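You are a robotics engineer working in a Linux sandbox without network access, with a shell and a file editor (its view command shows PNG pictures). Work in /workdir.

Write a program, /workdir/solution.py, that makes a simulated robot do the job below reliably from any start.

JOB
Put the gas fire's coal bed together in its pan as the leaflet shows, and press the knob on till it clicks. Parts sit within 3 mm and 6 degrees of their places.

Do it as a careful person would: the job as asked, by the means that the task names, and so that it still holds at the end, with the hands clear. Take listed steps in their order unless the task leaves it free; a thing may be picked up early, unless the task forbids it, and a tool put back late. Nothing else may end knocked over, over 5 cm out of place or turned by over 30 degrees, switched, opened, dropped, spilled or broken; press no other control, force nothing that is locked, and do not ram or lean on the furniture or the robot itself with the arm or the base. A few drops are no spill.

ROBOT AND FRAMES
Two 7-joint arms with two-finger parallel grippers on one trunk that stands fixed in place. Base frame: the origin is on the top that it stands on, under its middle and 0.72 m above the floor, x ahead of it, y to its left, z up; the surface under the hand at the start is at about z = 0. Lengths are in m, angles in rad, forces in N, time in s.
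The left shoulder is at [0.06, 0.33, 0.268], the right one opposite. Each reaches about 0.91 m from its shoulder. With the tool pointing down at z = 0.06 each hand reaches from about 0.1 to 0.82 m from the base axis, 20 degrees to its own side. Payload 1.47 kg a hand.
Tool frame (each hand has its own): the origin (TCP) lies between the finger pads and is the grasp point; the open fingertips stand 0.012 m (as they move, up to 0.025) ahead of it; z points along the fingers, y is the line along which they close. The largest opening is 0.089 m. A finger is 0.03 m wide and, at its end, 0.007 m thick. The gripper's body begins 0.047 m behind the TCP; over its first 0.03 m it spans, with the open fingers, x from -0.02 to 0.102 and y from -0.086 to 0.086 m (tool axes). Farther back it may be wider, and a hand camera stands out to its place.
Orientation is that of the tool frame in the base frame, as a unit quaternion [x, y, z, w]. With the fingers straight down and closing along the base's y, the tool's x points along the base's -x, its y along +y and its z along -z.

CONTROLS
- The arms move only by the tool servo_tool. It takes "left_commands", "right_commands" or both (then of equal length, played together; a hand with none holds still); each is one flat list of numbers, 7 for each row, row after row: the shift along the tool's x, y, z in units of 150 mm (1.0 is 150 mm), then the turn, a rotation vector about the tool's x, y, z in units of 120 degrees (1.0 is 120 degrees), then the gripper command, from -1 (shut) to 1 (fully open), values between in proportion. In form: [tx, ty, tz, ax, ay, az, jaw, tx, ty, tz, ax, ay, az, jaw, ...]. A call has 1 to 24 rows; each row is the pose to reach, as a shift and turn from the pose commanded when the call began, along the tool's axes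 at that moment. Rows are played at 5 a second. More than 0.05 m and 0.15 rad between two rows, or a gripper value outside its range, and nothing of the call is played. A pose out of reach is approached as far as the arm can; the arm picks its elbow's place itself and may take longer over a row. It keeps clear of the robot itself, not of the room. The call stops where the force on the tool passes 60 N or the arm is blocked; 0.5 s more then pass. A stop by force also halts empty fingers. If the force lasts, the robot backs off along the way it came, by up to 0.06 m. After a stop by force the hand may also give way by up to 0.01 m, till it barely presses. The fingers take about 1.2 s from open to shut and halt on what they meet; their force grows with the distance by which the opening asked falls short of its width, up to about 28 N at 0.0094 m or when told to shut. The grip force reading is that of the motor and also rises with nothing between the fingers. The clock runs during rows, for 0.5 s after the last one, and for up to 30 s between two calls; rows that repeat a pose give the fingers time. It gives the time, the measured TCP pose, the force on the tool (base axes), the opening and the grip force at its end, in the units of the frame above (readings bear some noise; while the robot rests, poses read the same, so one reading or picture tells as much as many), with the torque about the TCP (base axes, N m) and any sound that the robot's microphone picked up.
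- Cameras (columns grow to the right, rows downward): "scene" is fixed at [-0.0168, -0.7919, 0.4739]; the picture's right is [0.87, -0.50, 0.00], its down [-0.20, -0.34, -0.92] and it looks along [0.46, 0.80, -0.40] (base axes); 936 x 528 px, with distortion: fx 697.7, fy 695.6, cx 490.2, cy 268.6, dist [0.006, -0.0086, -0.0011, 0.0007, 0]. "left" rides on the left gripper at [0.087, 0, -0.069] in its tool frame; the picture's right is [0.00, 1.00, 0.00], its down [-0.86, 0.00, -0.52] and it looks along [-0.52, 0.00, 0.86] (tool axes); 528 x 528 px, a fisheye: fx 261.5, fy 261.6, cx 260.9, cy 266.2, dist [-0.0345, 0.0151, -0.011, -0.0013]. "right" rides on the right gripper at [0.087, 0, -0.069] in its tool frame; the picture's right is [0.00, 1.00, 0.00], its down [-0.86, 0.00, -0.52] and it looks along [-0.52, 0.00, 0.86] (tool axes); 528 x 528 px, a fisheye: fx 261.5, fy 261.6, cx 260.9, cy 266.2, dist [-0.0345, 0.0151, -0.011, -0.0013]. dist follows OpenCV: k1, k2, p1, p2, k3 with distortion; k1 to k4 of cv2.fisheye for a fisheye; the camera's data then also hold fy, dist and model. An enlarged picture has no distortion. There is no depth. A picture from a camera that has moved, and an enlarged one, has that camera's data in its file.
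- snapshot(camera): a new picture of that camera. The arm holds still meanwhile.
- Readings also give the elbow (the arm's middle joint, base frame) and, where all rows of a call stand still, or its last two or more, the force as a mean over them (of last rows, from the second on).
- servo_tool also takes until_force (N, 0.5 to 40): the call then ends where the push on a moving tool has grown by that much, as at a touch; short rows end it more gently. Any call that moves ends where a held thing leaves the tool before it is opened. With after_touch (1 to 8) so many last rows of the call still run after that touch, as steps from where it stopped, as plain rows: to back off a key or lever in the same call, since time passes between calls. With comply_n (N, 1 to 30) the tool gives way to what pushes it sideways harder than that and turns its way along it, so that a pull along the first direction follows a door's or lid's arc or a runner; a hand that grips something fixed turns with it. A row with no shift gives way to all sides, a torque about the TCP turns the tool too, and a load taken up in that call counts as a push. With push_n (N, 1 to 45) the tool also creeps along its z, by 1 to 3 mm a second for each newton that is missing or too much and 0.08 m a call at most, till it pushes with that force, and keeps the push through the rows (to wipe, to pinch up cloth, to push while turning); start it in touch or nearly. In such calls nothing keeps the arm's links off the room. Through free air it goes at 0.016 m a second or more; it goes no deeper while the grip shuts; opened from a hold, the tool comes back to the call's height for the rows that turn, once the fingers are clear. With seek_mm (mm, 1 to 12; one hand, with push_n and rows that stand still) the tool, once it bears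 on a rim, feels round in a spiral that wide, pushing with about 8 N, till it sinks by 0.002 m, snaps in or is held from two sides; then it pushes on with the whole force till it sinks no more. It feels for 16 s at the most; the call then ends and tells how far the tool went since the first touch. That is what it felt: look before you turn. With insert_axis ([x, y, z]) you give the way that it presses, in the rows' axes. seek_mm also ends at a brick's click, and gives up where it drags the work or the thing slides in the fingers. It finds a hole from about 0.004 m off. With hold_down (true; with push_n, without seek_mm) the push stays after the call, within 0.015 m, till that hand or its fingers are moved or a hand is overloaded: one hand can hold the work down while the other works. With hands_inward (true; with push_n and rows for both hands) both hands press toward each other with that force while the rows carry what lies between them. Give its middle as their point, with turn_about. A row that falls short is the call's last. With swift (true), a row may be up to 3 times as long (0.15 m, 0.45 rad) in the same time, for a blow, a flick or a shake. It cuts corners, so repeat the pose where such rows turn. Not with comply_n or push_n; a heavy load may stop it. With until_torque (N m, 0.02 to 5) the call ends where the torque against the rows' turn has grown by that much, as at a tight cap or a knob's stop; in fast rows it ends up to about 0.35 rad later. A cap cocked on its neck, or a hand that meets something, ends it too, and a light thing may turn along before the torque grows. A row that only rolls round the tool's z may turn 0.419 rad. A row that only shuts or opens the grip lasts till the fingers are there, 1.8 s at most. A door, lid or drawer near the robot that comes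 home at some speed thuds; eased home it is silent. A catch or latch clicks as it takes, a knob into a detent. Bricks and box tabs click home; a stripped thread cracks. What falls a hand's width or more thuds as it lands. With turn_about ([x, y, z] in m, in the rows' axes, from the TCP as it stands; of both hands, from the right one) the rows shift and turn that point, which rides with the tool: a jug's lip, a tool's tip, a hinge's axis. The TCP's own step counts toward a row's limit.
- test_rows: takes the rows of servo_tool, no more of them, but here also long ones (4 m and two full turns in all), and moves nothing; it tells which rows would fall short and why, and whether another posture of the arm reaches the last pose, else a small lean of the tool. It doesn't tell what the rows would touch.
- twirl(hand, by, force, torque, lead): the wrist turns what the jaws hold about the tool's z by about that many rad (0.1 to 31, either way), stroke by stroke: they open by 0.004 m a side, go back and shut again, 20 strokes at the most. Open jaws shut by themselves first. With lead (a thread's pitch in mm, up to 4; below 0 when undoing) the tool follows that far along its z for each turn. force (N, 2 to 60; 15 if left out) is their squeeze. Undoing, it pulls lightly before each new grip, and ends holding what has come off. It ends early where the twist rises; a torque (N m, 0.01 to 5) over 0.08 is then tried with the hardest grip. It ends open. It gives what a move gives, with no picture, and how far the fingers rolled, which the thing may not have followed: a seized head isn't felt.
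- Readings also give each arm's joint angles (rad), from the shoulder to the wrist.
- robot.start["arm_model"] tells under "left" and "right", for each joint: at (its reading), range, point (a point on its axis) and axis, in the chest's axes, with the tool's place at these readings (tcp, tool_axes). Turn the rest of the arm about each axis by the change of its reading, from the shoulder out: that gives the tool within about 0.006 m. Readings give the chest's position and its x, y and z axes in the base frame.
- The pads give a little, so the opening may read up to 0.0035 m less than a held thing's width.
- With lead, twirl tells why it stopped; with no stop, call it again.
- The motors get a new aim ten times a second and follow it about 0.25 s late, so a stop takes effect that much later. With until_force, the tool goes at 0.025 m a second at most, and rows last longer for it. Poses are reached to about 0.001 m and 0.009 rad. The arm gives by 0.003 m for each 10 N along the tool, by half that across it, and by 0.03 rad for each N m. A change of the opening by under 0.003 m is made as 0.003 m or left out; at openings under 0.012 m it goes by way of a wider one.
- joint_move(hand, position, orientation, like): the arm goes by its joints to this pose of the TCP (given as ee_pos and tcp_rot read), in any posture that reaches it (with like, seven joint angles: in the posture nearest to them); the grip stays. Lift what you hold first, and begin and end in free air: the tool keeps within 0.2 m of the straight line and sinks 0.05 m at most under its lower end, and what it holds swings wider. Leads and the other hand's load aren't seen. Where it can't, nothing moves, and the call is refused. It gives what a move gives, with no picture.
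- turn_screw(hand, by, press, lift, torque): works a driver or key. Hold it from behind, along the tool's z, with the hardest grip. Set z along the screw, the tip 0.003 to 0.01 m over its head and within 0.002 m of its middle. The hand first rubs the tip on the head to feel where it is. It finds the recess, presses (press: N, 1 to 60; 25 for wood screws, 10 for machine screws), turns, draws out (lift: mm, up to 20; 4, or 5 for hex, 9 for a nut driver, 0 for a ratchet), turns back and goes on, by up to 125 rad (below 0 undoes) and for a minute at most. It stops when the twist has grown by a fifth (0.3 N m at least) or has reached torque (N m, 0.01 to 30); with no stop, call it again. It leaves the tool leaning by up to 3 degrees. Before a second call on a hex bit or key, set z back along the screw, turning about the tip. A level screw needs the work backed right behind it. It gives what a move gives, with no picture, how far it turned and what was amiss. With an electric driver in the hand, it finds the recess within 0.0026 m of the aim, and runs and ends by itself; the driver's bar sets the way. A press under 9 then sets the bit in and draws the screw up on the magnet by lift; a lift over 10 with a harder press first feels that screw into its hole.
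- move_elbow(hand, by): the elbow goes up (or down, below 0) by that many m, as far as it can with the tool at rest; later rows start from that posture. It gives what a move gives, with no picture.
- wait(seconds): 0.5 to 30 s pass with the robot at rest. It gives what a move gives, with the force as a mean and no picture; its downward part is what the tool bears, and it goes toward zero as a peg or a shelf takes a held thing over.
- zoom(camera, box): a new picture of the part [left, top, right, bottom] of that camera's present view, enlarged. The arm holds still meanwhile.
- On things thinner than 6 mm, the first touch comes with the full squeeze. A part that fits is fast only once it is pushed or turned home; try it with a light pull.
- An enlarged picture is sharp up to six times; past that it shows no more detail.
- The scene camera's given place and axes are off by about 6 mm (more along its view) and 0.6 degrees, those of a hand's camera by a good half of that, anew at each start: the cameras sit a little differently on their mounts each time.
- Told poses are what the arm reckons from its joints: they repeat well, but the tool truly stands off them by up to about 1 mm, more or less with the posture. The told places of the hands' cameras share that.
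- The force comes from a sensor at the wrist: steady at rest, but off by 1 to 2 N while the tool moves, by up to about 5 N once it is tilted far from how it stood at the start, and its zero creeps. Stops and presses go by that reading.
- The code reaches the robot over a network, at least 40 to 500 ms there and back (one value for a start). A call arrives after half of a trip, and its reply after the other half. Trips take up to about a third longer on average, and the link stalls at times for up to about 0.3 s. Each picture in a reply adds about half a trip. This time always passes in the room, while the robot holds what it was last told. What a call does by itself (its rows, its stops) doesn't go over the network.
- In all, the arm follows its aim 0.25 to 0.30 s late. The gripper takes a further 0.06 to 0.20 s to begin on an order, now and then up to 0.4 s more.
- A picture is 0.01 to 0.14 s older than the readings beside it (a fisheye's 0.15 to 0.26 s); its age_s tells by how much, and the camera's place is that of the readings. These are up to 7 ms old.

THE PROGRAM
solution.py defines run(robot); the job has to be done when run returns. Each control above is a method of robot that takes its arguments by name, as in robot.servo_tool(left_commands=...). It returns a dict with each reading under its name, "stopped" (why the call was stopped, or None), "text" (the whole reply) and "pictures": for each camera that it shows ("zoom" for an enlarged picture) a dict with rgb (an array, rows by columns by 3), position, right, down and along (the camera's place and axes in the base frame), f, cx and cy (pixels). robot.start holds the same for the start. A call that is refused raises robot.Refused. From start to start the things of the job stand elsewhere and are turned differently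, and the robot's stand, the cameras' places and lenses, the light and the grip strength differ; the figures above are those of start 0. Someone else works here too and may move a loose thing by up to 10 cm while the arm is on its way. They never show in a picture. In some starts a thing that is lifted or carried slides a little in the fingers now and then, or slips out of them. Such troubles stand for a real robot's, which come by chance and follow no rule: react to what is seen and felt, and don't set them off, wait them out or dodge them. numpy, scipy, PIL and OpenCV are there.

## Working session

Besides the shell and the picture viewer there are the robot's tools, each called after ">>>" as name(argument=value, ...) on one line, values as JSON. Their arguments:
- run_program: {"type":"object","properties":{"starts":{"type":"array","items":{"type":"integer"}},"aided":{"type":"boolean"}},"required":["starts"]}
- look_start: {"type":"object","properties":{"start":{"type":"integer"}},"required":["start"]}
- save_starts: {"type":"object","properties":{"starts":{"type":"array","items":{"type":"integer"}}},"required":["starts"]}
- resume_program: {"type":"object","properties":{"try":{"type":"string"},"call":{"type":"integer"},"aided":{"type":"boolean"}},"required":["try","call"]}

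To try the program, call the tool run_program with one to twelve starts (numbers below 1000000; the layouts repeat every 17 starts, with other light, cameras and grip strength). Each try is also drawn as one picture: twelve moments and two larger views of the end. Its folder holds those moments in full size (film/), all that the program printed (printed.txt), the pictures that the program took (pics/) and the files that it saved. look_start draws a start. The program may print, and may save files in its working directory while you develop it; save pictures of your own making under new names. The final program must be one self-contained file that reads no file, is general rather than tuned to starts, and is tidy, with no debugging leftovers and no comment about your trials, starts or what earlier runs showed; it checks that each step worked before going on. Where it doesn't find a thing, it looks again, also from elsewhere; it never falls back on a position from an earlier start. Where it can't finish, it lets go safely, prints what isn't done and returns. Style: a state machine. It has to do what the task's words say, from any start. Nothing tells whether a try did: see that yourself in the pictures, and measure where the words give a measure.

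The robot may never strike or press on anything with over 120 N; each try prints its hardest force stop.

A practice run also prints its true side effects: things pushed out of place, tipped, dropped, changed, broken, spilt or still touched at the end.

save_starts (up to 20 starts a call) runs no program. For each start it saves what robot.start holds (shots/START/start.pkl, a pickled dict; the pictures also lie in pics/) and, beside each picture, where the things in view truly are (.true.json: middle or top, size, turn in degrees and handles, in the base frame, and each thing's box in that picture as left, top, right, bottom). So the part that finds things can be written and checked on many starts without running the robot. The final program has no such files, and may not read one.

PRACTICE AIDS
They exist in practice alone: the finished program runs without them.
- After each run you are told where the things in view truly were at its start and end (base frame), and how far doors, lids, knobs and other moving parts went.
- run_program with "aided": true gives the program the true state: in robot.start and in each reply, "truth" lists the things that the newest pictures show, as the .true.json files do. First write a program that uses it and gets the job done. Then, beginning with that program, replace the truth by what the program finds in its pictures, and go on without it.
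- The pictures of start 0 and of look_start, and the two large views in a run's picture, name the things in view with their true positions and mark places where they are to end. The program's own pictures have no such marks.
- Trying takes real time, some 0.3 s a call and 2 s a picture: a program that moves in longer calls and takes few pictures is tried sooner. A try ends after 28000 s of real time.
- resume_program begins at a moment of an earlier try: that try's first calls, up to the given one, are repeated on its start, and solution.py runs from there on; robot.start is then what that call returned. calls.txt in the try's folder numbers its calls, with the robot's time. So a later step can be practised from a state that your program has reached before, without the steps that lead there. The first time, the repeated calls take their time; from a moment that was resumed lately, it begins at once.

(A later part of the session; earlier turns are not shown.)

```bash
cd /workdir && ls -la . src runs && cat src/a_geom.py src/c_view.py
```

```text
.:
total 496
drwxr-xr-x  8 agent agent   4096 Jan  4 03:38 .
drwxr-xr-x 22 root  root    4096 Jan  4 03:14 ..
-rw-r--r--  1 agent agent    762 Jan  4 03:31 cal1.pkl
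-rw-r--r--  1 agent agent   1155 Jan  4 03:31 cal1.py
-rw-r--r--  1 agent agent    753 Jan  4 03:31 cal2.py
-rw-r--r--  1 agent agent   2992 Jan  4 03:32 cal3.py
-rw-r--r--  1 agent agent   1106 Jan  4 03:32 cal4.py
-rw-r--r--  1 agent agent   2578 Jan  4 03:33 cal5.py
-rw-r--r--  1 agent agent   1296 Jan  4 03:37 coal1.py
-rw-r--r--  1 agent agent   1603 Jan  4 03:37 coal2.py
-rw-r--r--  1 agent agent    987 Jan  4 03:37 coal_22.pkl
-rw-r--r--  1 agent agent   1011 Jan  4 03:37 coal_23.pkl
-rw-r--r--  1 agent agent   1035 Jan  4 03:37 coal_24.pkl
-rw-r--r--  1 agent agent   1059 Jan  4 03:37 coal_25.pkl
-rw-r--r--  1 agent agent   1083 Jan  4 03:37 coal_26.pkl
-rw-r--r--  1 agent agent   1107 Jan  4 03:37 coal_27.pkl
-rw-r--r--  1 agent agent   1131 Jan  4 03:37 coal_28.pkl
-rw-r--r--  1 agent agent   1155 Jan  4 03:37 coal_29.pkl
-rw-r--r--  1 agent agent   1179 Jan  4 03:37 coal_30.pkl
-rw-r--r--  1 agent agent   1203 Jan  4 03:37 coal_31.pkl
-rw-r--r--  1 agent agent   1227 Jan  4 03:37 coal_32.pkl
-rw-r--r--  1 agent agent   1251 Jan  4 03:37 coal_33.pkl
-rw-r--r--  1 agent agent   1275 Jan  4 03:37 coal_34.pkl
-rw-r--r--  1 agent agent   1299 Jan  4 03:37 coal_35.pkl
-rw-r--r--  1 agent agent   1323 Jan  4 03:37 coal_36.pkl
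-rw-r--r--  1 agent agent   1347 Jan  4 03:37 coal_37.pkl
-rw-r--r--  1 agent agent   1371 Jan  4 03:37 coal_38.pkl
-rw-r--r--  1 agent agent   1395 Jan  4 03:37 coal_39.pkl
-rw-r--r--  1 agent agent   1419 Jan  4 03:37 coal_40.pkl
-rw-r--r--  1 agent agent   1443 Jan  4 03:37 coal_41.pkl
-rw-r--r--  1 agent agent   1467 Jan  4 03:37 coal_42.pkl
-rw-r--r--  1 agent agent   1491 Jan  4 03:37 coal_43.pkl
-rw-r--r--  1 agent agent 301534 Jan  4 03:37 coalsil.pkl
-rw-r--r--  1 agent agent   1718 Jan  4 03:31 dev.py
-rw-r--r--  1 agent agent   3028 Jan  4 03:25 explib.py
-rw-r--r--  1 agent agent   1001 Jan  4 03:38 fing.py
-rw-r--r--  1 agent agent    506 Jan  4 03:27 lsheet.py
-rw-r--r--  1 agent agent    555 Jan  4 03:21 mont.py
-rw-r--r--  1 agent agent    196 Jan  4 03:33 mountR.pkl
drwxr-xr-x  2 agent agent   4096 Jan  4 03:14 pics
-rw-r--r--  1 agent agent   4820 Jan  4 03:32 rel.pkl
drwxr-xr-x 11 agent agent   4096 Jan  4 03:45 runs
-rw-r--r--  1 agent agent    589 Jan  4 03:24 sheet.py
drwxr-xr-x 19 agent agent   4096 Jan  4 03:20 shots
-rw-r--r--  1 agent agent   4522 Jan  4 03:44 solution.py
drwxr-xr-x  2 agent agent   4096 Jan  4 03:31 src
drwxr-xr-x  3 agent agent   4096 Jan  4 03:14 start0
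-rw-r--r--  1 agent agent    715 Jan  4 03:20 tab.py
drwxr-xr-x  2 agent agent   4096 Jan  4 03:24 v

runs:
total 44
drwxr-xr-x 11 agent agent 4096 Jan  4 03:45 .
drwxr-xr-x  8 agent agent 4096 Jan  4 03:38 ..
drwxr-xr-x  3 agent agent 4096 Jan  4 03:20 002_start1
drwxr-xr-x  4 agent agent 4096 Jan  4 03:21 003_start2
drwxr-xr-x  4 agent agent 4096 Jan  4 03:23 004_start15
drwxr-xr-x  4 agent agent 4096 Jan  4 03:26 005_start7
drwxr-xr-x  4 agent agent 4096 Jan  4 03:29 006_start1
drwxr-xr-x  4 agent agent 4096 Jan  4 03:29 006_start7
drwxr-xr-x  4 agent agent 4096 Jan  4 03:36 007_start7
drwxr-xr-x  4 agent agent 4096 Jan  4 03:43 008_start7
drwxr-xr-x  4 agent agent 4096 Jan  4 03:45 009_start7

src:
total 24
drwxr-xr-x 2 agent agent 4096 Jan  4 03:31 .
drwxr-xr-x 8 agent agent 4096 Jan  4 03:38 ..
-rw-r--r-- 1 agent agent 4193 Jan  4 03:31 a_geom.py
-rw-r--r-- 1 agent agent 7957 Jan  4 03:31 c_view.py
import math

import cv2
import numpy as np
from scipy.spatial import ConvexHull
from scipy.spatial.transform import Rotation

MM = 0.001
UP = np.array([0.0, 0.0, 1.0])


# ---------------------------------------------------------------- poses

def pose(t=(0, 0, 0), rotvec=(0, 0, 0)):
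    T = np.eye(4)
    T[:3, :3] = cv2.Rodrigues(np.asarray(rotvec, float))[0]
    T[:3, 3] = t
    return T


def flat(x, y, z, yaw):
    return pose((x, y, z), (0, 0, yaw))


def inv(T):
    out = np.eye(4)
    out[:3, :3] = T[:3, :3].T
    out[:3, 3] = -T[:3, :3].T @ T[:3, 3]
    return out


def apply(T, P):
    return np.asarray(P, float) @ T[:3, :3].T + T[:3, 3]


def rotvec_of(T):
    return Rotation.from_matrix(T[:3, :3]).as_rotvec()


def yaw_of(T):
    return math.atan2(T[1, 0], T[0, 0])


def lean_of(T):
    return math.acos(float(np.clip(T[2, 2], -1, 1)))


def wrap(a, period=2 * math.pi):
    return (a + period / 2) % period - period / 2


def shifted(T, d):
    out = T.copy()
    out[:3, 3] += d
    return out


def unit(v):
    v = np.asarray(v, float)
    return v / (np.linalg.norm(v, axis=-1, keepdims=True) + 1e-12)


# ---------------------------------------------------------------- shapes

def box(x, y, z):
    """Corners of a box; each argument is a (low, high) pair in mm."""
    return np.array([[a, b, c] for a in x for b in y for c in z], float) * MM


def ring(radius, z, x=0.0, y=0.0, n=24):
    a = np.arange(n) * 2 * math.pi / n
    return np.c_[x + radius * np.cos(a), y + radius * np.sin(a), np.full(n, float(z))] * MM


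def rectangle(x, y, z):
    return np.array([[x[0], y[0], z], [x[1], y[0], z], [x[1], y[1], z], [x[0], y[1], z]], float) * MM


class Shape:
    """A rigid thing as convex solids and as points along the edges that a camera can see."""

    def __init__(self, spacing=3.0):
        self.spacing = spacing * MM
        self.solids = []
        self.corners = np.zeros((0, 3))
        self.edges = np.zeros((0, 14))

    def edge(self, a, b, face_a, face_b, outline_only, weight):
        length = np.linalg.norm(b - a)
        n = max(1, round(length / self.spacing))
        t = (np.arange(n)[:, None] + 0.5) / n
        rest = np.r_[(b - a) / length, face_a, face_b, outline_only, weight * min(1.0, length / self.spacing)]
        self.edges = np.vstack([self.edges, np.c_[a + t * (b - a), np.tile(rest, (n, 1))]])

    def solid(self, points, weight=1.0, crease=0.6):
        """Add a convex solid. Edges flatter than `crease` rad count only where they form the outline."""
        hull = ConvexHull(points)
        self.solids.append((points[hull.vertices], np.unique(hull.equations.round(7), axis=0)))
        self.corners = np.vstack([self.corners, points[hull.vertices]])
        for i, (triangle, others) in enumerate(zip(hull.simplices, hull.neighbors)):
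            for k, j in enumerate(others):
                face_a, face_b = hull.equations[i, :3], hull.equations[j, :3]
                if j > i and face_a @ face_b < 0.9999 and weight > 0:
                    a, b = points[np.delete(triangle, k)]
                    self.edge(a, b, face_a, face_b, face_a @ face_b > math.cos(crease), weight)
        return self

    def mark(self, points, weight=1.0, face=UP):
        """Add a closed line that lies on a face, such as the rim of a pocket."""
        for a, b in zip(points, np.roll(points, -1, axis=0)):
            self.edge(a, b, face, face, False, weight)
        return self

    def hides(self, eye, points, grow=0.0):
        """Which points (own frame) are hidden from the eye by the solids, grown by so many m."""
        hidden = np.zeros(len(points), bool)
        for _, planes in self.solids:
            at_eye = planes[:, :3] @ eye + planes[:, 3] - grow
            at_point = points @ planes[:, :3].T + planes[:, 3] - grow
            with np.errstate(divide="ignore", invalid="ignore"):
                cut = at_eye / (at_eye - at_point)
            enter = np.where((at_eye > 0) & (at_point <= 0), cut, 0.0).max(axis=1)
            leave = np.where((at_eye <= 0) & (at_point > 0), cut, 1.0).min(axis=1)
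            hidden |= (enter < leave) & ~((at_eye > 0) & (at_point > 0)).any(axis=1)
        return hidden


# ---------------------------------------------------------------- pictures

CHROMA_GAIN = 2.2


class View:
    """One picture with its camera. `told` is the camera's pose as the robot reports it."""

    def __init__(self, picture, hand=None, tool=None):
        self.hand, self.tool = hand, tool
        self.rgb = picture["rgb"]
        self.height, self.width = self.rgb.shape[:2]
        axes = np.array([picture["right"], picture["down"], picture["along"]], float).T
        self.told = pose(picture["position"], Rotation.from_matrix(axes).as_rotvec())
        self.f = np.array([picture["f"], picture.get("fy", picture["f"])], float)
        self.centre = np.array([picture["cx"], picture["cy"]], float)
        self.model, self.dist = picture.get("model"), picture.get("dist")
        log = np.log(cv2.GaussianBlur(self.rgb.astype(np.float32), (0, 0), 0.8) + 16.0)
        r, g, b = cv2.split(log)
        chroma = [cv2.GaussianBlur(c, (0, 0), 0.8) * CHROMA_GAIN for c in ((r - b) / 2.45, (2 * g - r - b) / 4.24)]
        self.colour = cv2.merge([(r + g + b) / 3] + chroma)

    def project(self, P):
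        """Pixels of points given in the camera's frame."""
        x, y, z = P[..., 0], P[..., 1], P[..., 2]
        k = self.dist
        if self.model == "fisheye":
            r = np.hypot(x, y) + 1e-12
            angle = np.arctan2(r, z)
            s = np.minimum(angle, 1.3) ** 2
            scale = angle * (1 + s * (k[0] + s * (k[1] + s * (k[2] + s * k[3])))) / r
            u, v = x * scale, y * scale
        else:
            z = np.maximum(z, 1e-3)
            u, v = x / z, y / z
            if self.model == "radial":
                s = np.minimum(u * u + v * v, 2.0)
                scale = 1 + s * (k[0] + s * (k[1] + s * k[4]))
                u, v = (u * scale + 2 * k[2] * u * v + k[3] * (s + 2 * u * u),
                        v * scale + k[2] * (s + 2 * v * v) + 2 * k[3] * u * v)
        return np.stack([u, v], axis=-1) * self.f + self.centre

    def shows(self, uv, margin=3.0):
        ok = ((uv > margin) & (uv < np.array([self.width, self.height]) - 1 - margin)).all(axis=-1)
        if self.model == "fisheye":
            ok &= np.linalg.norm(uv - self.centre, axis=-1) < 266 - margin
        return ok

    def sample(self, uv, image=None):
        uv = uv.astype(np.float32)
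        image = self.colour if image is None else image
        return cv2.remap(image, uv[..., 0], uv[..., 1], cv2.INTER_LINEAR, borderMode=cv2.BORDER_REPLICATE)


def visible_edges(view, shape, relative, screens=()):
    """Edge rows of a shape that the view shows, and whether each is part of the outline.

    `relative` takes the shape's frame to the camera's; screens are (shape, relative) of things in the way."""
    eye = inv(relative)[:3, 3]
    e = shape.edges
    sight = unit(eye - e[:, :3])
    a, b = (e[:, 6:9] * sight).sum(1), (e[:, 9:12] * sight).sum(1)
    outline = (a > 0) != (b > 0)
    keep = outline | ((a > 0.04) & (b > 0.04) & (e[:, 12] == 0))
    keep &= np.abs((e[:, 3:6] * sight).sum(1)) < 0.985
    seen = apply(relative, e[:, :3])
    keep &= (seen[:, 2] > 0.01) & view.shows(view.project(seen))
    index = np.flatnonzero(keep)
    index = index[~shape.hides(eye, e[index, :3] + 0.7 * MM * sight[index], -0.05 * MM)]
    for other, other_relative in screens:
        back = inv(other_relative)
        towards = apply(back @ relative, e[index, :3] + 2.5 * MM * sight[index])
        index = index[~other.hides(back[:3, 3], towards, 0.8 * MM)]
    return e[index], outline[index]


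def edge_pixels(view, edges, relative):
    """Pixel, unit normal in the picture and pixels per metre of each edge point."""
    seen = apply(relative, edges[:, :3])
    uv = view.project(seen)
    along = unit(view.project(seen + 0.2 * MM * edges[:, 3:6] @ relative[:3, :3].T) - uv)
    depth = np.linalg.norm(seen, axis=1) if view.model == "fisheye" else seen[:, 2]
    return uv, np.c_[-along[:, 1], along[:, 0]], view.f[0] / depth


def edge_peaks(view, uv, normal, reach, count=3):
    """The strongest colour steps across each edge point: offsets in pixels and strengths."""
    half = int(np.clip(math.ceil(reach), 3, 60)) + 1
    steps = np.arange(-half, half + 1.0)
    along = np.c_[normal[:, 1], -normal[:, 0]]
    line = uv[:, None] + steps[None, :, None] * normal[:, None]
    profile = sum(view.sample(line + s * along[:, None]) for s in (-3.0, -1.5, 0.0, 1.5, 3.0)) / 5
    strength = np.linalg.norm(profile[:, 2:] - profile[:, :-2], axis=2) / 2
    left, mid, right = strength[:, :-2], strength[:, 1:-1], strength[:, 2:]
    peak = np.where((mid > left) & (mid >= right), mid, 0.0)
    offset = steps[2:-2] + 0.5 * (left - right) / np.minimum(left - 2 * mid + right, -1e-6)
    best = np.argsort(-peak, axis=1)[:, :count]
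    return np.take_along_axis(offset, best, 1), np.take_along_axis(peak, best, 1)


class Sighting:
    """A shape in one view. `relative(x)` gives its pose in the camera's frame for the unknowns x."""

    def __init__(self, view, shape, relative, screens=(), weight=1.0):
        self.view, self.shape, self.relative, self.screens, self.weight = view, shape, relative, screens, weight

    def measure(self, x, reach):
        relative = self.relative(x)
        self.edges, self.outline = visible_edges(self.view, self.shape, relative, self.screens)
        if len(self.edges):
            self.uv, self.normal, self.scale = edge_pixels(self.view, self.edges, relative)
            self.offsets, self.strength = edge_peaks(self.view, self.uv, self.normal, reach * self.scale.max() + 2)

    def moved(self, x):
        """How far each edge point has gone across its edge since it was measured, in pixels."""
        uv = self.view.project(apply(self.relative(x), self.edges[:, :3]))
        return ((uv - self.uv) * self.normal).sum(1)

    def match(self, x, slack):
        """Gap (m) to the best colour step for each edge point, and the trust in it."""
        gaps = (self.offsets - self.moved(x)[:, None]) / self.scale[:, None]
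        slack = np.hypot(slack, 0.6 / self.scale)[:, None]
        clear = self.strength ** 2 / (self.strength ** 2 + 0.018 ** 2)
        trust = clear * np.exp(-0.5 * (gaps / slack) ** 2)
        best = np.argmax(trust * np.sqrt(self.strength), axis=1)[:, None]
        return np.take_along_axis(gaps, best, 1)[:, 0], np.take_along_axis(trust, best, 1)[:, 0]


class Fit:
    """Least squares over edge matches, from coarse to fine. The unknowns start at 0 with the given spreads."""

    def __init__(self, sightings, spread, reaches=(6, 3, 1.5), start=None):
        spread = np.asarray(spread, float)
        self.x = np.zeros(len(spread)) if start is None else np.array(start, float)
        self.spread = spread
        for reach in np.array(reaches) * MM:
            for s in sightings:
                s.measure(self.x, reach)
            seen = [s for s in sightings if len(s.edges)]
            slopes = [self.slope(s) for s in seen]
            for slack in (0.6 * reach, 0.45 * reach, 0.3 * reach, 0.3 * reach):
                self.step(seen, slopes, slack)
        total = sum((s.edges[:, 13]).sum() for s in seen)
        self.count = sum(len(s.edges) for s in seen)
        self.score = sum(s.match(self.x, 0.6 * MM)[1] @ s.edges[:, 13] for s in seen) / max(total, 1e-9)

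    def slope(self, s):
        base = s.moved(self.x)
        return np.stack([s.moved(self.x + 1e-5 * d) - base for d in np.eye(len(self.x))], 1) / 1e-5 / s.scale[:, None]

    def step(self, seen, slopes, slack):
        H, g = np.diag(self.spread ** -2.0), -self.x / self.spread ** 2
        for s, J in zip(seen, slopes):
            gap, trust = s.match(self.x, slack)
            w = s.weight * trust * s.edges[:, 13] / ((0.8 * MM) ** 2 + (1.5 / s.scale) ** 2)
            H = H + J.T @ (J * w[:, None])
            g = g + J.T @ (w * gap)
        self.x = self.x + np.linalg.solve(H, g)
        self.spread_left = np.sqrt(np.diag(np.linalg.inv(H)))
```

```bash
cd /workdir && cat dev.py explib.py tab.py sheet.py lsheet.py; cat solution.py | tail -120
```

```text
import pickle,glob,sys
for f in sorted(glob.glob('/workdir/src/[a-d]_*.py')): exec(compile(open(f).read(),f,'exec'))
np.set_printoptions(precision=3,suppress=True,linewidth=170)
def tool_of(st,h): return pose(st[h+'_ee_pos'],Rotation.from_quat(st[h+'_tcp_rot']).as_rotvec())
def overlay(s,x,sc=1.0,reach=0.002):
    s.measure(x,reach)
    im=cv2.resize(s.view.rgb[...,::-1],None,fx=sc,fy=sc,interpolation=cv2.INTER_CUBIC)
    return draw(im,s,x,sc)
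def draw(im,s,x,sc=1.0):
    if len(s.edges):
        gap,tr=s.match(x,0.6*MM)
        for u,t in zip(s.uv,tr):
            cv2.circle(im,(int((u[0]+.5)*sc*16-8),int((u[1]+.5)*sc*16-8)),14,(0,255,0) if t>0.4 else (255,0,255),-1,cv2.LINE_AA,4)
    return im
def sheet(ims,n,out='v/a.png'):
    H=max(i.shape[0] for i in ims); W=max(i.shape[1] for i in ims)
    ims=[cv2.copyMakeBorder(i,0,H-i.shape[0],0,W-i.shape[1],0) for i in ims]
    while len(ims)%n: ims.append(np.zeros_like(ims[0]))
    cv2.imwrite(out,np.vstack([np.hstack(ims[i:i+n]) for i in range(0,len(ims),n)]))
def rectify(view,rel,xs,ys,res,plane=lambda X,Y:np.stack([X,Y,0*X],-1),grid=10):
    X,Y=np.meshgrid(np.arange(xs[0],xs[1],res),np.arange(ys[1],ys[0],-res))
    uv=view.project(apply(rel,plane(X,Y)*MM))
    im=view.sample(uv,view.rgb)[...,::-1].copy()
    for x in np.arange(math.ceil(xs[0]/grid)*grid,xs[1],grid):
        c=int(round((x-xs[0])/res)); cv2.putText(im,f'{x:g}',(c-8,10),0,0.35,(0,255,255))
        for y in np.arange(math.ceil(ys[0]/grid)*grid,ys[1],grid):
            cv2.drawMarker(im,(c,int(round((ys[1]-y)/res))),(0,255,255),0,5)
    for y in np.arange(math.ceil(ys[0]/grid)*grid,ys[1],grid): cv2.putText(im,f'{y:g}',(0,int((ys[1]-y)/res)+4),0,0.35,(0,255,255))
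    return im
import numpy as np, pickle, time
from scipy.spatial.transform import Rotation as Rot
def down(yaw, tilt=0.0):
    return Rot.from_euler("z", yaw, degrees=True) * Rot.from_quat([0,1,0,0]) * Rot.from_euler("y", tilt, degrees=True)
class A:
    def __init__(s, robot):
        s.r=robot; s.st=dict(robot.start); s.jaw={"left":1,"right":1}; s.log=[]
    def upd(s, r):
        for k,v in r.items():
            if k!="pictures": s.st[k]=v
        return r
    def pose(s,h): return np.array(s.st[h+"_ee_pos"]), Rot.from_quat(s.st[h+"_tcp_rot"])
    def move(s,h,p,R,jaw=None,step=0.04,**kw):
        if jaw is not None: s.jaw[h]=jaw
        p0,R0=s.pose(h)
        d=R0.inv().apply(np.array(p)-p0); w=(R0.inv()*R).as_rotvec()
        n=max(1,int(np.ceil(max(np.linalg.norm(d)/step,np.linalg.norm(w)/0.14))))
        m=min(n,24)
        rows=[]
        for i in range(1,m+1): rows+=list(d*i/n/0.15)+list(w*i/n/np.radians(120))+[s.jaw[h]]
        r=s.upd(s.r.servo_tool(**{h+"_commands":[float(x) for x in rows]},**kw))
        if m<n: return s.move(h,p,R,step=step,**kw)
        p1,R1=s.pose(h)
        print("move",h,np.round(p,4),"err mm",np.round((p1-p)*1000,2),"deg",np.round(np.degrees((R1*R.inv()).as_rotvec()),2),r["stopped"],np.round(r[h+"_joint angles"],2),r[h+"_wrist_force"],r[h+"_grip_width"],r[h+"_finger_force"],list(r.get("pictures",{})))
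        return r
    def jm(s,h,p,R,**kw):
        r=s.upd(s.r.joint_move(hand=h,position=[float(x) for x in p],orientation=[float(x) for x in R.as_quat()],**kw))
        print("jm",r["text"][:200].replace("\n"," | "),r[h+"_joint angles"]); return r
    def shot(s,h,name,box=None):
        r=s.r.snapshot(camera=h) if box is None else s.r.zoom(camera=h,box=box)
        pic=r["pictures"][h if box is None else "zoom"]
        s.log.append(dict(name=name,hand=h,pic=pic,st={k:v for k,v in s.st.items() if k not in("pictures","arm_model")},truth=r.get("truth")))
        return pic
    def save(s): pickle.dump(s.log,open("log.pkl","wb"))
    def thing(s,name): return [t for t in s.r.start["truth"] if t["name"]==name]
def project(pic,P):
    P=np.atleast_2d(P)-pic["position"]
    x,y,z=P@pic["right"],P@pic["down"],P@pic["along"]
    if pic.get("model")=="fisheye":
        r=np.hypot(x,y)+1e-12; th=np.arctan2(r,z); k=pic["dist"]; t2=th*th
        td=th*(1+t2*(k[0]+t2*(k[1]+t2*(k[2]+t2*k[3]))))
        return np.c_[pic["f"]*td*x/r+pic["cx"],pic["fy"]*td*y/r+pic["cy"]]
    return np.c_[pic["f"]*x/z+pic["cx"],pic.get("fy",pic["f"])*y/z+pic["cy"]]
def corners(t):
    s=np.array(t["size"])/2
    C=np.array([[i,j,k] for i in(-1,1) for j in(-1,1) for k in(-1,1)])*s
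    return Rot.from_euler("z",t["yaw"],degrees=True).apply(C)+t["centre"]
def boxof(pic,P,m=6):
    u=project(pic,P); lo=np.clip(u.min(0)-m,0,527); hi=np.clip(u.max(0)+m,1,528)
    return [int(lo[0]),int(lo[1]),int(hi[0]),int(hi[1])]
def viewpose(c,yaw,dist,tilt=0):
    R=down(yaw,tilt); cam=np.array(c)-dist*R.apply([-0.52,0,0.86])-R.apply([0.86,0,0.52])*0.22*dist
    return cam-R.apply([0.087,0,-0.069]),R
import json,glob,pickle,numpy as np
for s in range(17):
    T={}
    for c in ['scene','left','right']:
        for t in json.load(open(f'shots/{s}/pics/000_{c}.true.json'))['things']:
            T[(t['name'],tuple(t['centre']))]=t
    st=pickle.load(open(f'shots/{s}/start.pkl','rb'))
    print('== start',s,'L',st['left_ee_pos'],st['left_tcp_rot'],'R',st['right_ee_pos'],st['right_tcp_rot'],'scene',st['pictures']['scene']['position'], st['left_joint angles'], st['right_joint angles'])
    for k in sorted(T):
        t=T[k]; print('   ',t['name'].ljust(18),t['centre'],t['size'],t['yaw'],t['tilt'],t['foot_top_z'],{a:b for a,b in t.items() if a not in('name','centre','size','yaw','tilt','foot_top_z','box')})
import sys,cv2,numpy as np
out=sys.argv[1]; n=int(sys.argv[2]); sc=float(sys.argv[3]); fs=sys.argv[4:]
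ims=[cv2.imread(f) for f in fs]
H=max(i.shape[0] for i in ims); W=max(i.shape[1] for i in ims)
L=[]
for f,i in zip(fs,ims):
    c=np.zeros((H,W,3),np.uint8); c[:i.shape[0],:i.shape[1]]=i
    c=cv2.resize(c,None,fx=sc,fy=sc,interpolation=cv2.INTER_AREA if sc<1 else cv2.INTER_CUBIC)
    cv2.putText(c,f.split('/')[-1][:-4],(4,14),0,0.5,(0,255,255),1); L.append(c)
while len(L)%n: L.append(np.zeros_like(L[0]))
cv2.imwrite(out,np.vstack([np.hstack(L[i:i+n]) for i in range(0,len(L),n)]))
import sys,pickle,cv2,numpy as np
L=pickle.load(open(sys.argv[1],'rb')); n=int(sys.argv[2]); sc=float(sys.argv[3])
idx=eval(sys.argv[4]); ims=[]
for i in idx:
    im=cv2.resize(L[i]['pic']['rgb'][...,::-1],None,fx=sc,fy=sc,interpolation=cv2.INTER_AREA if sc<1 else cv2.INTER_CUBIC)
    cv2.putText(im,f"{i} {L[i]['name']}",(4,14),0,0.5,(0,255,255),1); ims.append(im)
while len(ims)%n: ims.append(np.zeros_like(ims[0]))
cv2.imwrite('v/a.png',np.vstack([np.hstack(ims[i:i+n]) for i in range(0,len(ims),n)]))
import numpy as np, pickle, time
from scipy.spatial.transform import Rotation as Rot
def down(yaw, tilt=0.0):
    return Rot.from_euler("z", yaw, degrees=True) * Rot.from_quat([0,1,0,0]) * Rot.from_euler("y", tilt, degrees=True)
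class A:
    def __init__(s, robot):
        s.r=robot; s.st=dict(robot.start); s.jaw={"left":1,"right":1}; s.log=[]
    def upd(s, r):
        for k,v in r.items():
            if k!="pictures": s.st[k]=v
        return r
    def pose(s,h): return np.array(s.st[h+"_ee_pos"]), Rot.from_quat(s.st[h+"_tcp_rot"])
    def move(s,h,p,R,jaw=None,step=0.04,**kw):
        if jaw is not None: s.jaw[h]=jaw
        p0,R0=s.pose(h)
        d=R0.inv().apply(np.array(p)-p0); w=(R0.inv()*R).as_rotvec()
        n=max(1,int(np.ceil(max(np.linalg.norm(d)/step,np.linalg.norm(w)/0.14))))
        m=min(n,24)
        rows=[]
        for i in range(1,m+1): rows+=list(d*i/n/0.15)+list(w*i/n/np.radians(120))+[s.jaw[h]]
        r=s.upd(s.r.servo_tool(**{h+"_commands":[float(x) for x in rows]},**kw))
        if m<n: return s.move(h,p,R,step=step,**kw)
        p1,R1=s.pose(h)
        print("move",h,np.round(p,4),"err mm",np.round((p1-p)*1000,2),"deg",np.round(np.degrees((R1*R.inv()).as_rotvec()),2),r["stopped"],np.round(r[h+"_joint angles"],2),r[h+"_wrist_force"],r[h+"_grip_width"],r[h+"_finger_force"],list(r.get("pictures",{})))
        return r
    def jm(s,h,p,R,**kw):
        r=s.upd(s.r.joint_move(hand=h,position=[float(x) for x in p],orientation=[float(x) for x in R.as_quat()],**kw))
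        print("jm",r["text"][:200].replace("\n"," | "),r[h+"_joint angles"]); return r
    def shot(s,h,name,box=None):
        r=s.r.snapshot(camera=h) if box is None else s.r.zoom(camera=h,box=box)
        pic=r["pictures"][h if box is None else "zoom"]
        s.log.append(dict(name=name,hand=h,pic=pic,st={k:v for k,v in s.st.items() if k not in("pictures","arm_model")},truth=r.get("truth")))
        return pic
    def save(s): pickle.dump(s.log,open("log.pkl","wb"))
    def thing(s,name): return [t for t in s.r.start["truth"] if t["name"]==name]
def project(pic,P):
    P=np.atleast_2d(P)-pic["position"]
    x,y,z=P@pic["right"],P@pic["down"],P@pic["along"]
    if pic.get("model")=="fisheye":
        r=np.hypot(x,y)+1e-12; th=np.arctan2(r,z); k=pic["dist"]; t2=th*th
        td=th*(1+t2*(k[0]+t2*(k[1]+t2*(k[2]+t2*k[3]))))
        return np.c_[pic["f"]*td*x/r+pic["cx"],pic["fy"]*td*y/r+pic["cy"]]
    return np.c_[pic["f"]*x/z+pic["cx"],pic.get("fy",pic["f"])*y/z+pic["cy"]]
def corners(t):
    s=np.array(t["size"])/2
    C=np.array([[i,j,k] for i in(-1,1) for j in(-1,1) for k in(-1,1)])*s
    return Rot.from_euler("z",t["yaw"],degrees=True).apply(C)+t["centre"]
def boxof(pic,P,m=6):
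    u=project(pic,P); lo=np.clip(u.min(0)-m,0,527); hi=np.clip(u.max(0)+m,1,528)
    return [int(lo[0]),int(lo[1]),int(hi[0]),int(hi[1])]
def viewpose(c,yaw,dist,tilt=0):
    R=down(yaw,tilt); cam=np.array(c)-dist*R.apply([-0.52,0,0.86])-R.apply([0.86,0,0.52])*0.22*dist
    return cam-R.apply([0.087,0,-0.069]),R
def run(robot):
    a=A(robot); h="left"
    p=np.array([0.35,0.15,0.25]); R=down(-90)
    a.move("right",[0.35,-0.4,0.3],down(0))
    a.jm(h,p,R,like=[0.55,-0.3,0,2.2,0,1.2,1.0])
    cmd=[p,R]
    def err(tag):
        p1,R1=a.pose(h); print(tag,np.round((p1-cmd[0])*1000,1),np.round(np.degrees((R1*cmd[1].inv()).as_rotvec()),2),a.st["time"],a.st[h+"_joint angles"])
    def go(p,R,n,rep=0,**kw):
        d=cmd[1].inv().apply(p-cmd[0]); w=(cmd[1].inv()*R).as_rotvec(); rows=[]
        for i in list(range(1,n+1))+[n]*rep: rows+=list(d*i/n/0.15)+list(w*i/n/np.radians(120))+[1]
        a.upd(robot.servo_tool(left_commands=[float(x) for x in rows],**kw)); cmd[:]=[p,R]
    err("jm")
    rng=np.random.default_rng(0)
    for i in range(4):
        go(p+rng.uniform(-.06,.06,3),down(-90+rng.uniform(-15,15)),6); err("big"); a.upd(robot.wait(seconds=1)); err("  wait")
        go(cmd[0],cmd[1],1); err("  same"); go(cmd[0],cmd[1],4); err("  same4")
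    for i in range(8):
        go(cmd[0]+[0.0005,0,0],cmd[1],1); err("0.5mm")
    for i in range(6):
        go(cmd[0],Rot.from_euler("z",0.2,degrees=True)*cmd[1],1); err("0.2deg")
    for i in range(6):
        go(cmd[0]+[0,0,-0.004],cmd[1],2); err("down")
    for i in range(3):
        go(cmd[0]+[0,0,0.02],cmd[1],1,2); err("up rep")
        go(cmd[0]+[0,0,-0.02],cmd[1],5,until_force=5); err("down uf")
        go(cmd[0]+[0,0,0.02],cmd[1],1,2); err("up rep")
        go(cmd[0]+[0,0,-0.02],cmd[1],5,until_force=5,comply_n=3); err("down comply")
```

```bash
cd /workdir && python tab.py | head -80; ls runs/008_start7 runs/008_start7/film; python sheet.py v/a.png 3 0.6 shots/{0,1,2,3,4,5,6,7,8}/pics/000_scene.png
```

```text
== start 0 L [0.342, 0.1907, 0.3433] [0.001, 1.0, 0.0, 0.0] R [0.3785, -0.1002, 0.3114] [0.0, 1.0, 0.0, 0.0] scene [-0.0168 -0.7919  0.4739] [1.155, -0.654, -0.482, 2.208, -0.286, 1.532, -2.368] [0.833, -0.297, -0.18, 2.101, -0.054, 1.335, -2.466]
    brass fret         [0.405, -0.153, 0.044] [0.25, 0.01, 0.073] -83.0 0 [0.008, 0.081] {}
    burner pan         [0.352, 0.175, 0.029] [0.35, 0.17, 0.058] -90.0 0 [0.0, 0.058] {}
    burner plaque      [0.28, 0.391, 0.013] [0.2, 0.038, 0.026] 5.0 0 [0.0, 0.026] {}
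    cheek rack         [0.292, -0.346, 0.011] [0.11, 0.13, 0.022] -66.0 0 [0.0, 0.022] {}
    coal support       [0.326, 0.517, 0.025] [0.2, 0.05, 0.05] 1.0 0 [0.0, 0.05] {}
    fret stand         [0.405, -0.153, 0.011] [0.22, 0.05, 0.022] -83.0 0 [0.0, 0.022] {}
    gas fire leaflet   [0.576, 0.269, 0.132] [0.42, 0.193, 0.265] -81.0 0 [0.0, 0.265] {}
    moulded coal       [0.515, -0.075, 0.021] [0.047, 0.047, 0.042] 14.0 0 [0.0, 0.042] {}
    moulded coal       [0.554, 0.003, 0.021] [0.047, 0.047, 0.042] -82.0 0 [0.0, 0.042] {}
    moulded coal       [0.612, -0.206, 0.021] [0.047, 0.047, 0.042] 86.0 0 [0.0, 0.042] {}
    side cheek         [0.28, -0.318, 0.058] [0.014, 0.104, 0.1] -66.0 0 [0.008, 0.108] {}
    side cheek         [0.304, -0.373, 0.058] [0.014, 0.104, 0.1] -66.0 0 [0.008, 0.108] {}
    valve knob         [0.161, 0.267, 0.011] [0.034, 0.034, 0.022] -156.0 0 [0.0, 0.022] {}
== start 1 L [0.4338, 0.3928, 0.2709] [0.001, 1.0, 0.0, 0.0] R [0.3875, -0.0535, 0.3468] [0.0, 1.0, 0.0, 0.0] scene [-0.422  -0.3773  0.3609] [-0.815, -0.4, 0.56, 2.246, 0.22, 1.244, 2.777] [0.637, -0.169, 0.058, 1.881, 0.009, 1.428, -2.449]
    brass fret         [0.387, -0.089, 0.036] [0.25, 0.01, 0.073] -100.0 0 [0.0, 0.073] {}
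    burner pan         [0.394, 0.24, 0.021] [0.35, 0.17, 0.058] -96.0 0 [-0.008, 0.05] {}
    burner plaque      [0.462, 0.488, 0.005] [0.2, 0.038, 0.026] -4.0 0 [-0.008, 0.018] {}
    cheek rack         [0.145, -0.11, 0.003] [0.11, 0.13, 0.022] -122.0 0 [-0.008, 0.014] {}
    coal support       [0.416, 0.583, 0.017] [0.2, 0.05, 0.05] -17.0 0 [-0.008, 0.042] {}
    fret stand         [0.387, -0.089, 0.003] [0.22, 0.05, 0.022] -100.0 0 [-0.008, 0.014] {}
    gas fire leaflet   [0.66, 0.131, 0.124] [0.42, 0.193, 0.265] -100.0 0 [-0.008, 0.257] {}
    moulded coal       [0.464, -0.09, 0.013] [0.047, 0.047, 0.042] -9.0 0 [-0.008, 0.034] {}
    moulded coal       [0.474, -0.184, 0.013] [0.047, 0.047, 0.042] 65.0 0 [-0.008, 0.034] {}
    moulded coal       [0.486, -0.014, 0.013] [0.047, 0.047, 0.042] -101.0 0 [-0.008, 0.034] {}
    side cheek         [0.129, -0.135, 0.05] [0.014, 0.104, 0.1] -122.0 0 [0.0, 0.1] {}
    side cheek         [0.161, -0.084, 0.05] [0.014, 0.104, 0.1] -122.0 0 [0.0, 0.1] {}
    valve knob         [0.197, 0.348, 0.003] [0.034, 0.034, 0.022] 150.0 0 [-0.008, 0.014] {}
== start 2 L [0.3782, 0.0996, 0.3421] [-0.001, 1.0, 0.0, 0.0] R [0.4203, -0.1942, 0.2838] [0.0, 1.0, 0.0, 0.0] scene [0.0524 0.9322 0.3502] [0.888, -0.298, -0.222, 2.011, -0.065, 1.422, -2.452] [1.148, -0.415, -0.668, 2.192, -0.264, 1.293, -2.545]
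    brass fret         [0.43, -0.232, 0.036] [0.25, 0.01, 0.073] -79.0 0 [0.0, 0.073] {}
    burner pan         [0.371, 0.121, 0.021] [0.35, 0.17, 0.058] -81.0 0 [-0.008, 0.05] {}
    burner plaque      [0.297, 0.357, 0.005] [0.2, 0.038, 0.026] 21.0 0 [-0.008, 0.018] {}
    cheek rack         [0.265, -0.403, 0.003] [0.11, 0.13, 0.022] -62.0 0 [-0.008, 0.014] {}
    coal support       [0.243, 0.451, 0.017] [0.2, 0.05, 0.05] 13.0 0 [-0.008, 0.042] {}
    fret stand         [0.43, -0.232, 0.003] [0.22, 0.05, 0.022] -79.0 0 [-0.008, 0.014] {}
    gas fire leaflet   [0.591, 0.162, 0.124] [0.42, 0.193, 0.265] -89.0 0 [-0.008, 0.257] {}
    moulded coal       [0.513, -0.193, 0.013] [0.047, 0.047, 0.042] -4.0 0 [-0.008, 0.034] {}
    moulded coal       [0.552, -0.107, 0.013] [0.047, 0.047, 0.042] -82.0 0 [-0.008, 0.034] {}
    moulded coal       [0.57, -0.259, 0.013] [0.047, 0.047, 0.042] 26.0 0 [-0.008, 0.034] {}
    side cheek         [0.251, -0.376, 0.05] [0.014, 0.104, 0.1] -62.0 0 [0.0, 0.1] {}
    side cheek         [0.279, -0.429, 0.05] [0.014, 0.104, 0.1] -62.0 0 [0.0, 0.1] {}
    valve knob         [0.198, 0.258, 0.003] [0.034, 0.034, 0.022] -148.0 0 [-0.008, 0.014] {}
== start 3 L [0.3611, 0.151, 0.3506] [0.001, 1.0, 0.0, 0.001] R [0.412, -0.2113, 0.2898] [0.0, 1.0, -0.001, 0.0] scene [0.0268 0.9398 0.3833] [0.873, -0.45, -0.258, 2.107, -0.112, 1.473, -2.492] [1.136, -0.48, -0.665, 2.213, -0.3, 1.33, -2.538]
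    brass fret         [0.343, -0.238, 0.04] [0.25, 0.01, 0.073] -100.0 0 [0.003, 0.076] {}
    burner pan         [0.336, 0.118, 0.024] [0.35, 0.17, 0.058] -97.0 0 [-0.005, 0.053] {}
    burner plaque      [0.326, 0.341, 0.008] [0.2, 0.038, 0.026] -7.0 0 [-0.005, 0.021] {}
    cheek rack         [0.192, -0.388, 0.006] [0.11, 0.13, 0.022] -113.0 0 [-0.005, 0.017] {}
    coal support       [0.216, 0.455, 0.02] [0.2, 0.05, 0.05] 6.0 0 [-0.005, 0.045] {}
    fret stand         [0.343, -0.238, 0.006] [0.22, 0.05, 0.022] -100.0 0 [-0.005, 0.017] {}
    gas fire leaflet   [0.598, 0.126, 0.128] [0.42, 0.193, 0.265] -89.0 0 [-0.005, 0.26] {}
    moulded coal       [0.481, -0.138, 0.016] [0.047, 0.047, 0.042] -84.0 0 [-0.005, 0.038] {}
    moulded coal       [0.501, -0.218, 0.016] [0.047, 0.047, 0.042] -1.0 0 [-0.005, 0.038] {}
    moulded coal       [0.517, -0.32, 0.016] [0.047, 0.047, 0.042] 34.0 0 [-0.005, 0.038] {}
    side cheek         [0.18, -0.415, 0.053] [0.014, 0.104, 0.1] -113.0 0 [0.003, 0.103] {}
    side cheek         [0.204, -0.36, 0.053] [0.014, 0.104, 0.1] -113.0 0 [0.003, 0.103] {}
    valve knob         [0.214, 0.267, 0.006] [0.034, 0.034, 0.022] -169.0 0 [-0.005, 0.017] {}
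== start 4 L [0.4591, 0.4477, 0.2662] [-0.001, 1.0, 0.0, 0.0] R [0.3839, -0.0772, 0.3477] [0.0, 1.0, 0.0, 0.0] scene [0.2486 1.0672 0.5228] [-0.88, -0.239, 0.543, 2.143, 0.131, 1.206, 2.745] [0.733, -0.229, -0.061, 1.937, -0.014, 1.433, -2.468]
    brass fret         [0.371, -0.113, 0.041] [0.25, 0.01, 0.073] -98.0 0 [0.004, 0.077] {}
    burner pan         [0.441, 0.219, 0.025] [0.35, 0.17, 0.058] -98.0 0 [-0.004, 0.054] {}
    burner plaque      [0.335, 0.487, 0.009] [0.2, 0.038, 0.026] -11.0 0 [-0.004, 0.022] {}
    cheek rack         [0.175, -0.1, 0.007] [0.11, 0.13, 0.022] -84.0 0 [-0.004, 0.018] {}
    coal support       [0.449, 0.573, 0.021] [0.2, 0.05, 0.05] -23.0 0 [-0.004, 0.046] {}
    fret stand         [0.371, -0.113, 0.007] [0.22, 0.05, 0.022] -98.0 0 [-0.004, 0.018] {}
    gas fire leaflet   [0.661, 0.227, 0.129] [0.42, 0.193, 0.265] -97.0 0 [-0.004, 0.261] {}
    moulded coal       [0.455, -0.082, 0.017] [0.047, 0.047, 0.042] -8.0 0 [-0.004, 0.039] {}
    moulded coal       [0.46, -0.018, 0.017] [0.047, 0.047, 0.042] -100.0 0 [-0.004, 0.039] {}
    moulded coal       [0.596, -0.106, 0.017] [0.047, 0.047, 0.042] 44.0 0 [-0.004, 0.039] {}
    short pine tree    [0.595, 0.772, 0.072] [0.046, 0.046, 0.135] -99.0 0 [0.004, 0.139] {}
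    side cheek         [0.172, -0.07, 0.054] [0.014, 0.104, 0.1] -84.0 0 [0.004, 0.104] {}
    side cheek         [0.178, -0.13, 0.054] [0.014, 0.104, 0.1] -84.0 0 [0.004, 0.104] {}
    valve knob         [0.264, 0.323, 0.007] [0.034, 0.034, 0.022] 137.0 0 [-0.004, 0.018] {}
    verandah post      [0.523, 0.799, 0.075] [0.014, 0.014, 0.142] -99.0 0 [0.004, 0.146] {}
== start 5 L [0.4615, -0.0381, 0.217] [0.001, 1.0, 0.0, 0.0] R [0.1862, -0.7097, 0.2936] [0.0, 1.0, 0.001, 0.0] scene [0.1364 0.6875 0.5211] [0.634, 0.258, 0.12, 1.751, -0.033, 1.134, -2.377] [-1.208, -0.265, -0.037, 2.126, -0.009, 1.281, 1.901]
    brass fret         [0.366, -0.482, 0.035] [0.25, 0.01, 0.073] -96.0 0 [-0.001, 0.072] {}
    burner pan         [0.426, -0.137, 0.02] [0.35, 0.17, 0.058] -89.0 0 [-0.009, 0.049] {}
    burner plaque      [0.312, 0.112, 0.004] [0.2, 0.038, 0.026] -9.0 0 [-0.009, 0.017] {}
    cedar slat         [0.27, -0.994, 0.067] [0.034, 0.007, 0.138] -94.0 0 [-0.001, 0.136] {}
    cedar slat         [0.315, -0.997, 0.067] [0.034, 0.007, 0.138] -94.0 0 [-0.001, 0.136] {}
    cedar slat         [0.36, -1.0, 0.067] [0.034, 0.007, 0.138] -94.0 0 [-0.001, 0.136] {}
    cheek rack         [0.228, -0.55, 0.002] [0.11, 0.13, 0.022] -86.0 0 [-0.009, 0.013] {}
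runs/008_start7:
calls.txt
film
film.png
log.pkl
pics
printed.txt
solution.py

runs/008_start7/film:
00_0s.png
01_18s.png
02_35s.png
03_53s.png
04_70s.png
05_87s.png
06_111s.png
07_131s.png
08_155s.png
09_187s.png
10_219s.png
11_249s.pngTraceback (most recent call last):
  File "/workdir/tab.py", line 10, in <module>
    t=T[k]; print('   ',t['name'].ljust(18),t['centre'],t['size'],t['yaw'],t['tilt'],t['foot_top_z'],{a:b for a,b in t.items() if a not in('name','centre','size','yaw','tilt','foot_top_z','box')})
            ~~~~~^^^^^^^^^^^^^^^^^^^^^^^^^^^^^^^^^^^^^^^^^^^^^^^^^^^^^^^^^^^^^^^^^^^^^^^^^^^^^^^^^^^^^^^^^^^^^^^^^^^^^^^^^^^^^^^^^^^^^^^^^^^^^^^^^^^^^^^^^^^^^^^^^^^^^^^^^^^^^^^^^^^^^^^^^^^^^^^^^^^
BrokenPipeError: [Errno 32] Broken pipe
```

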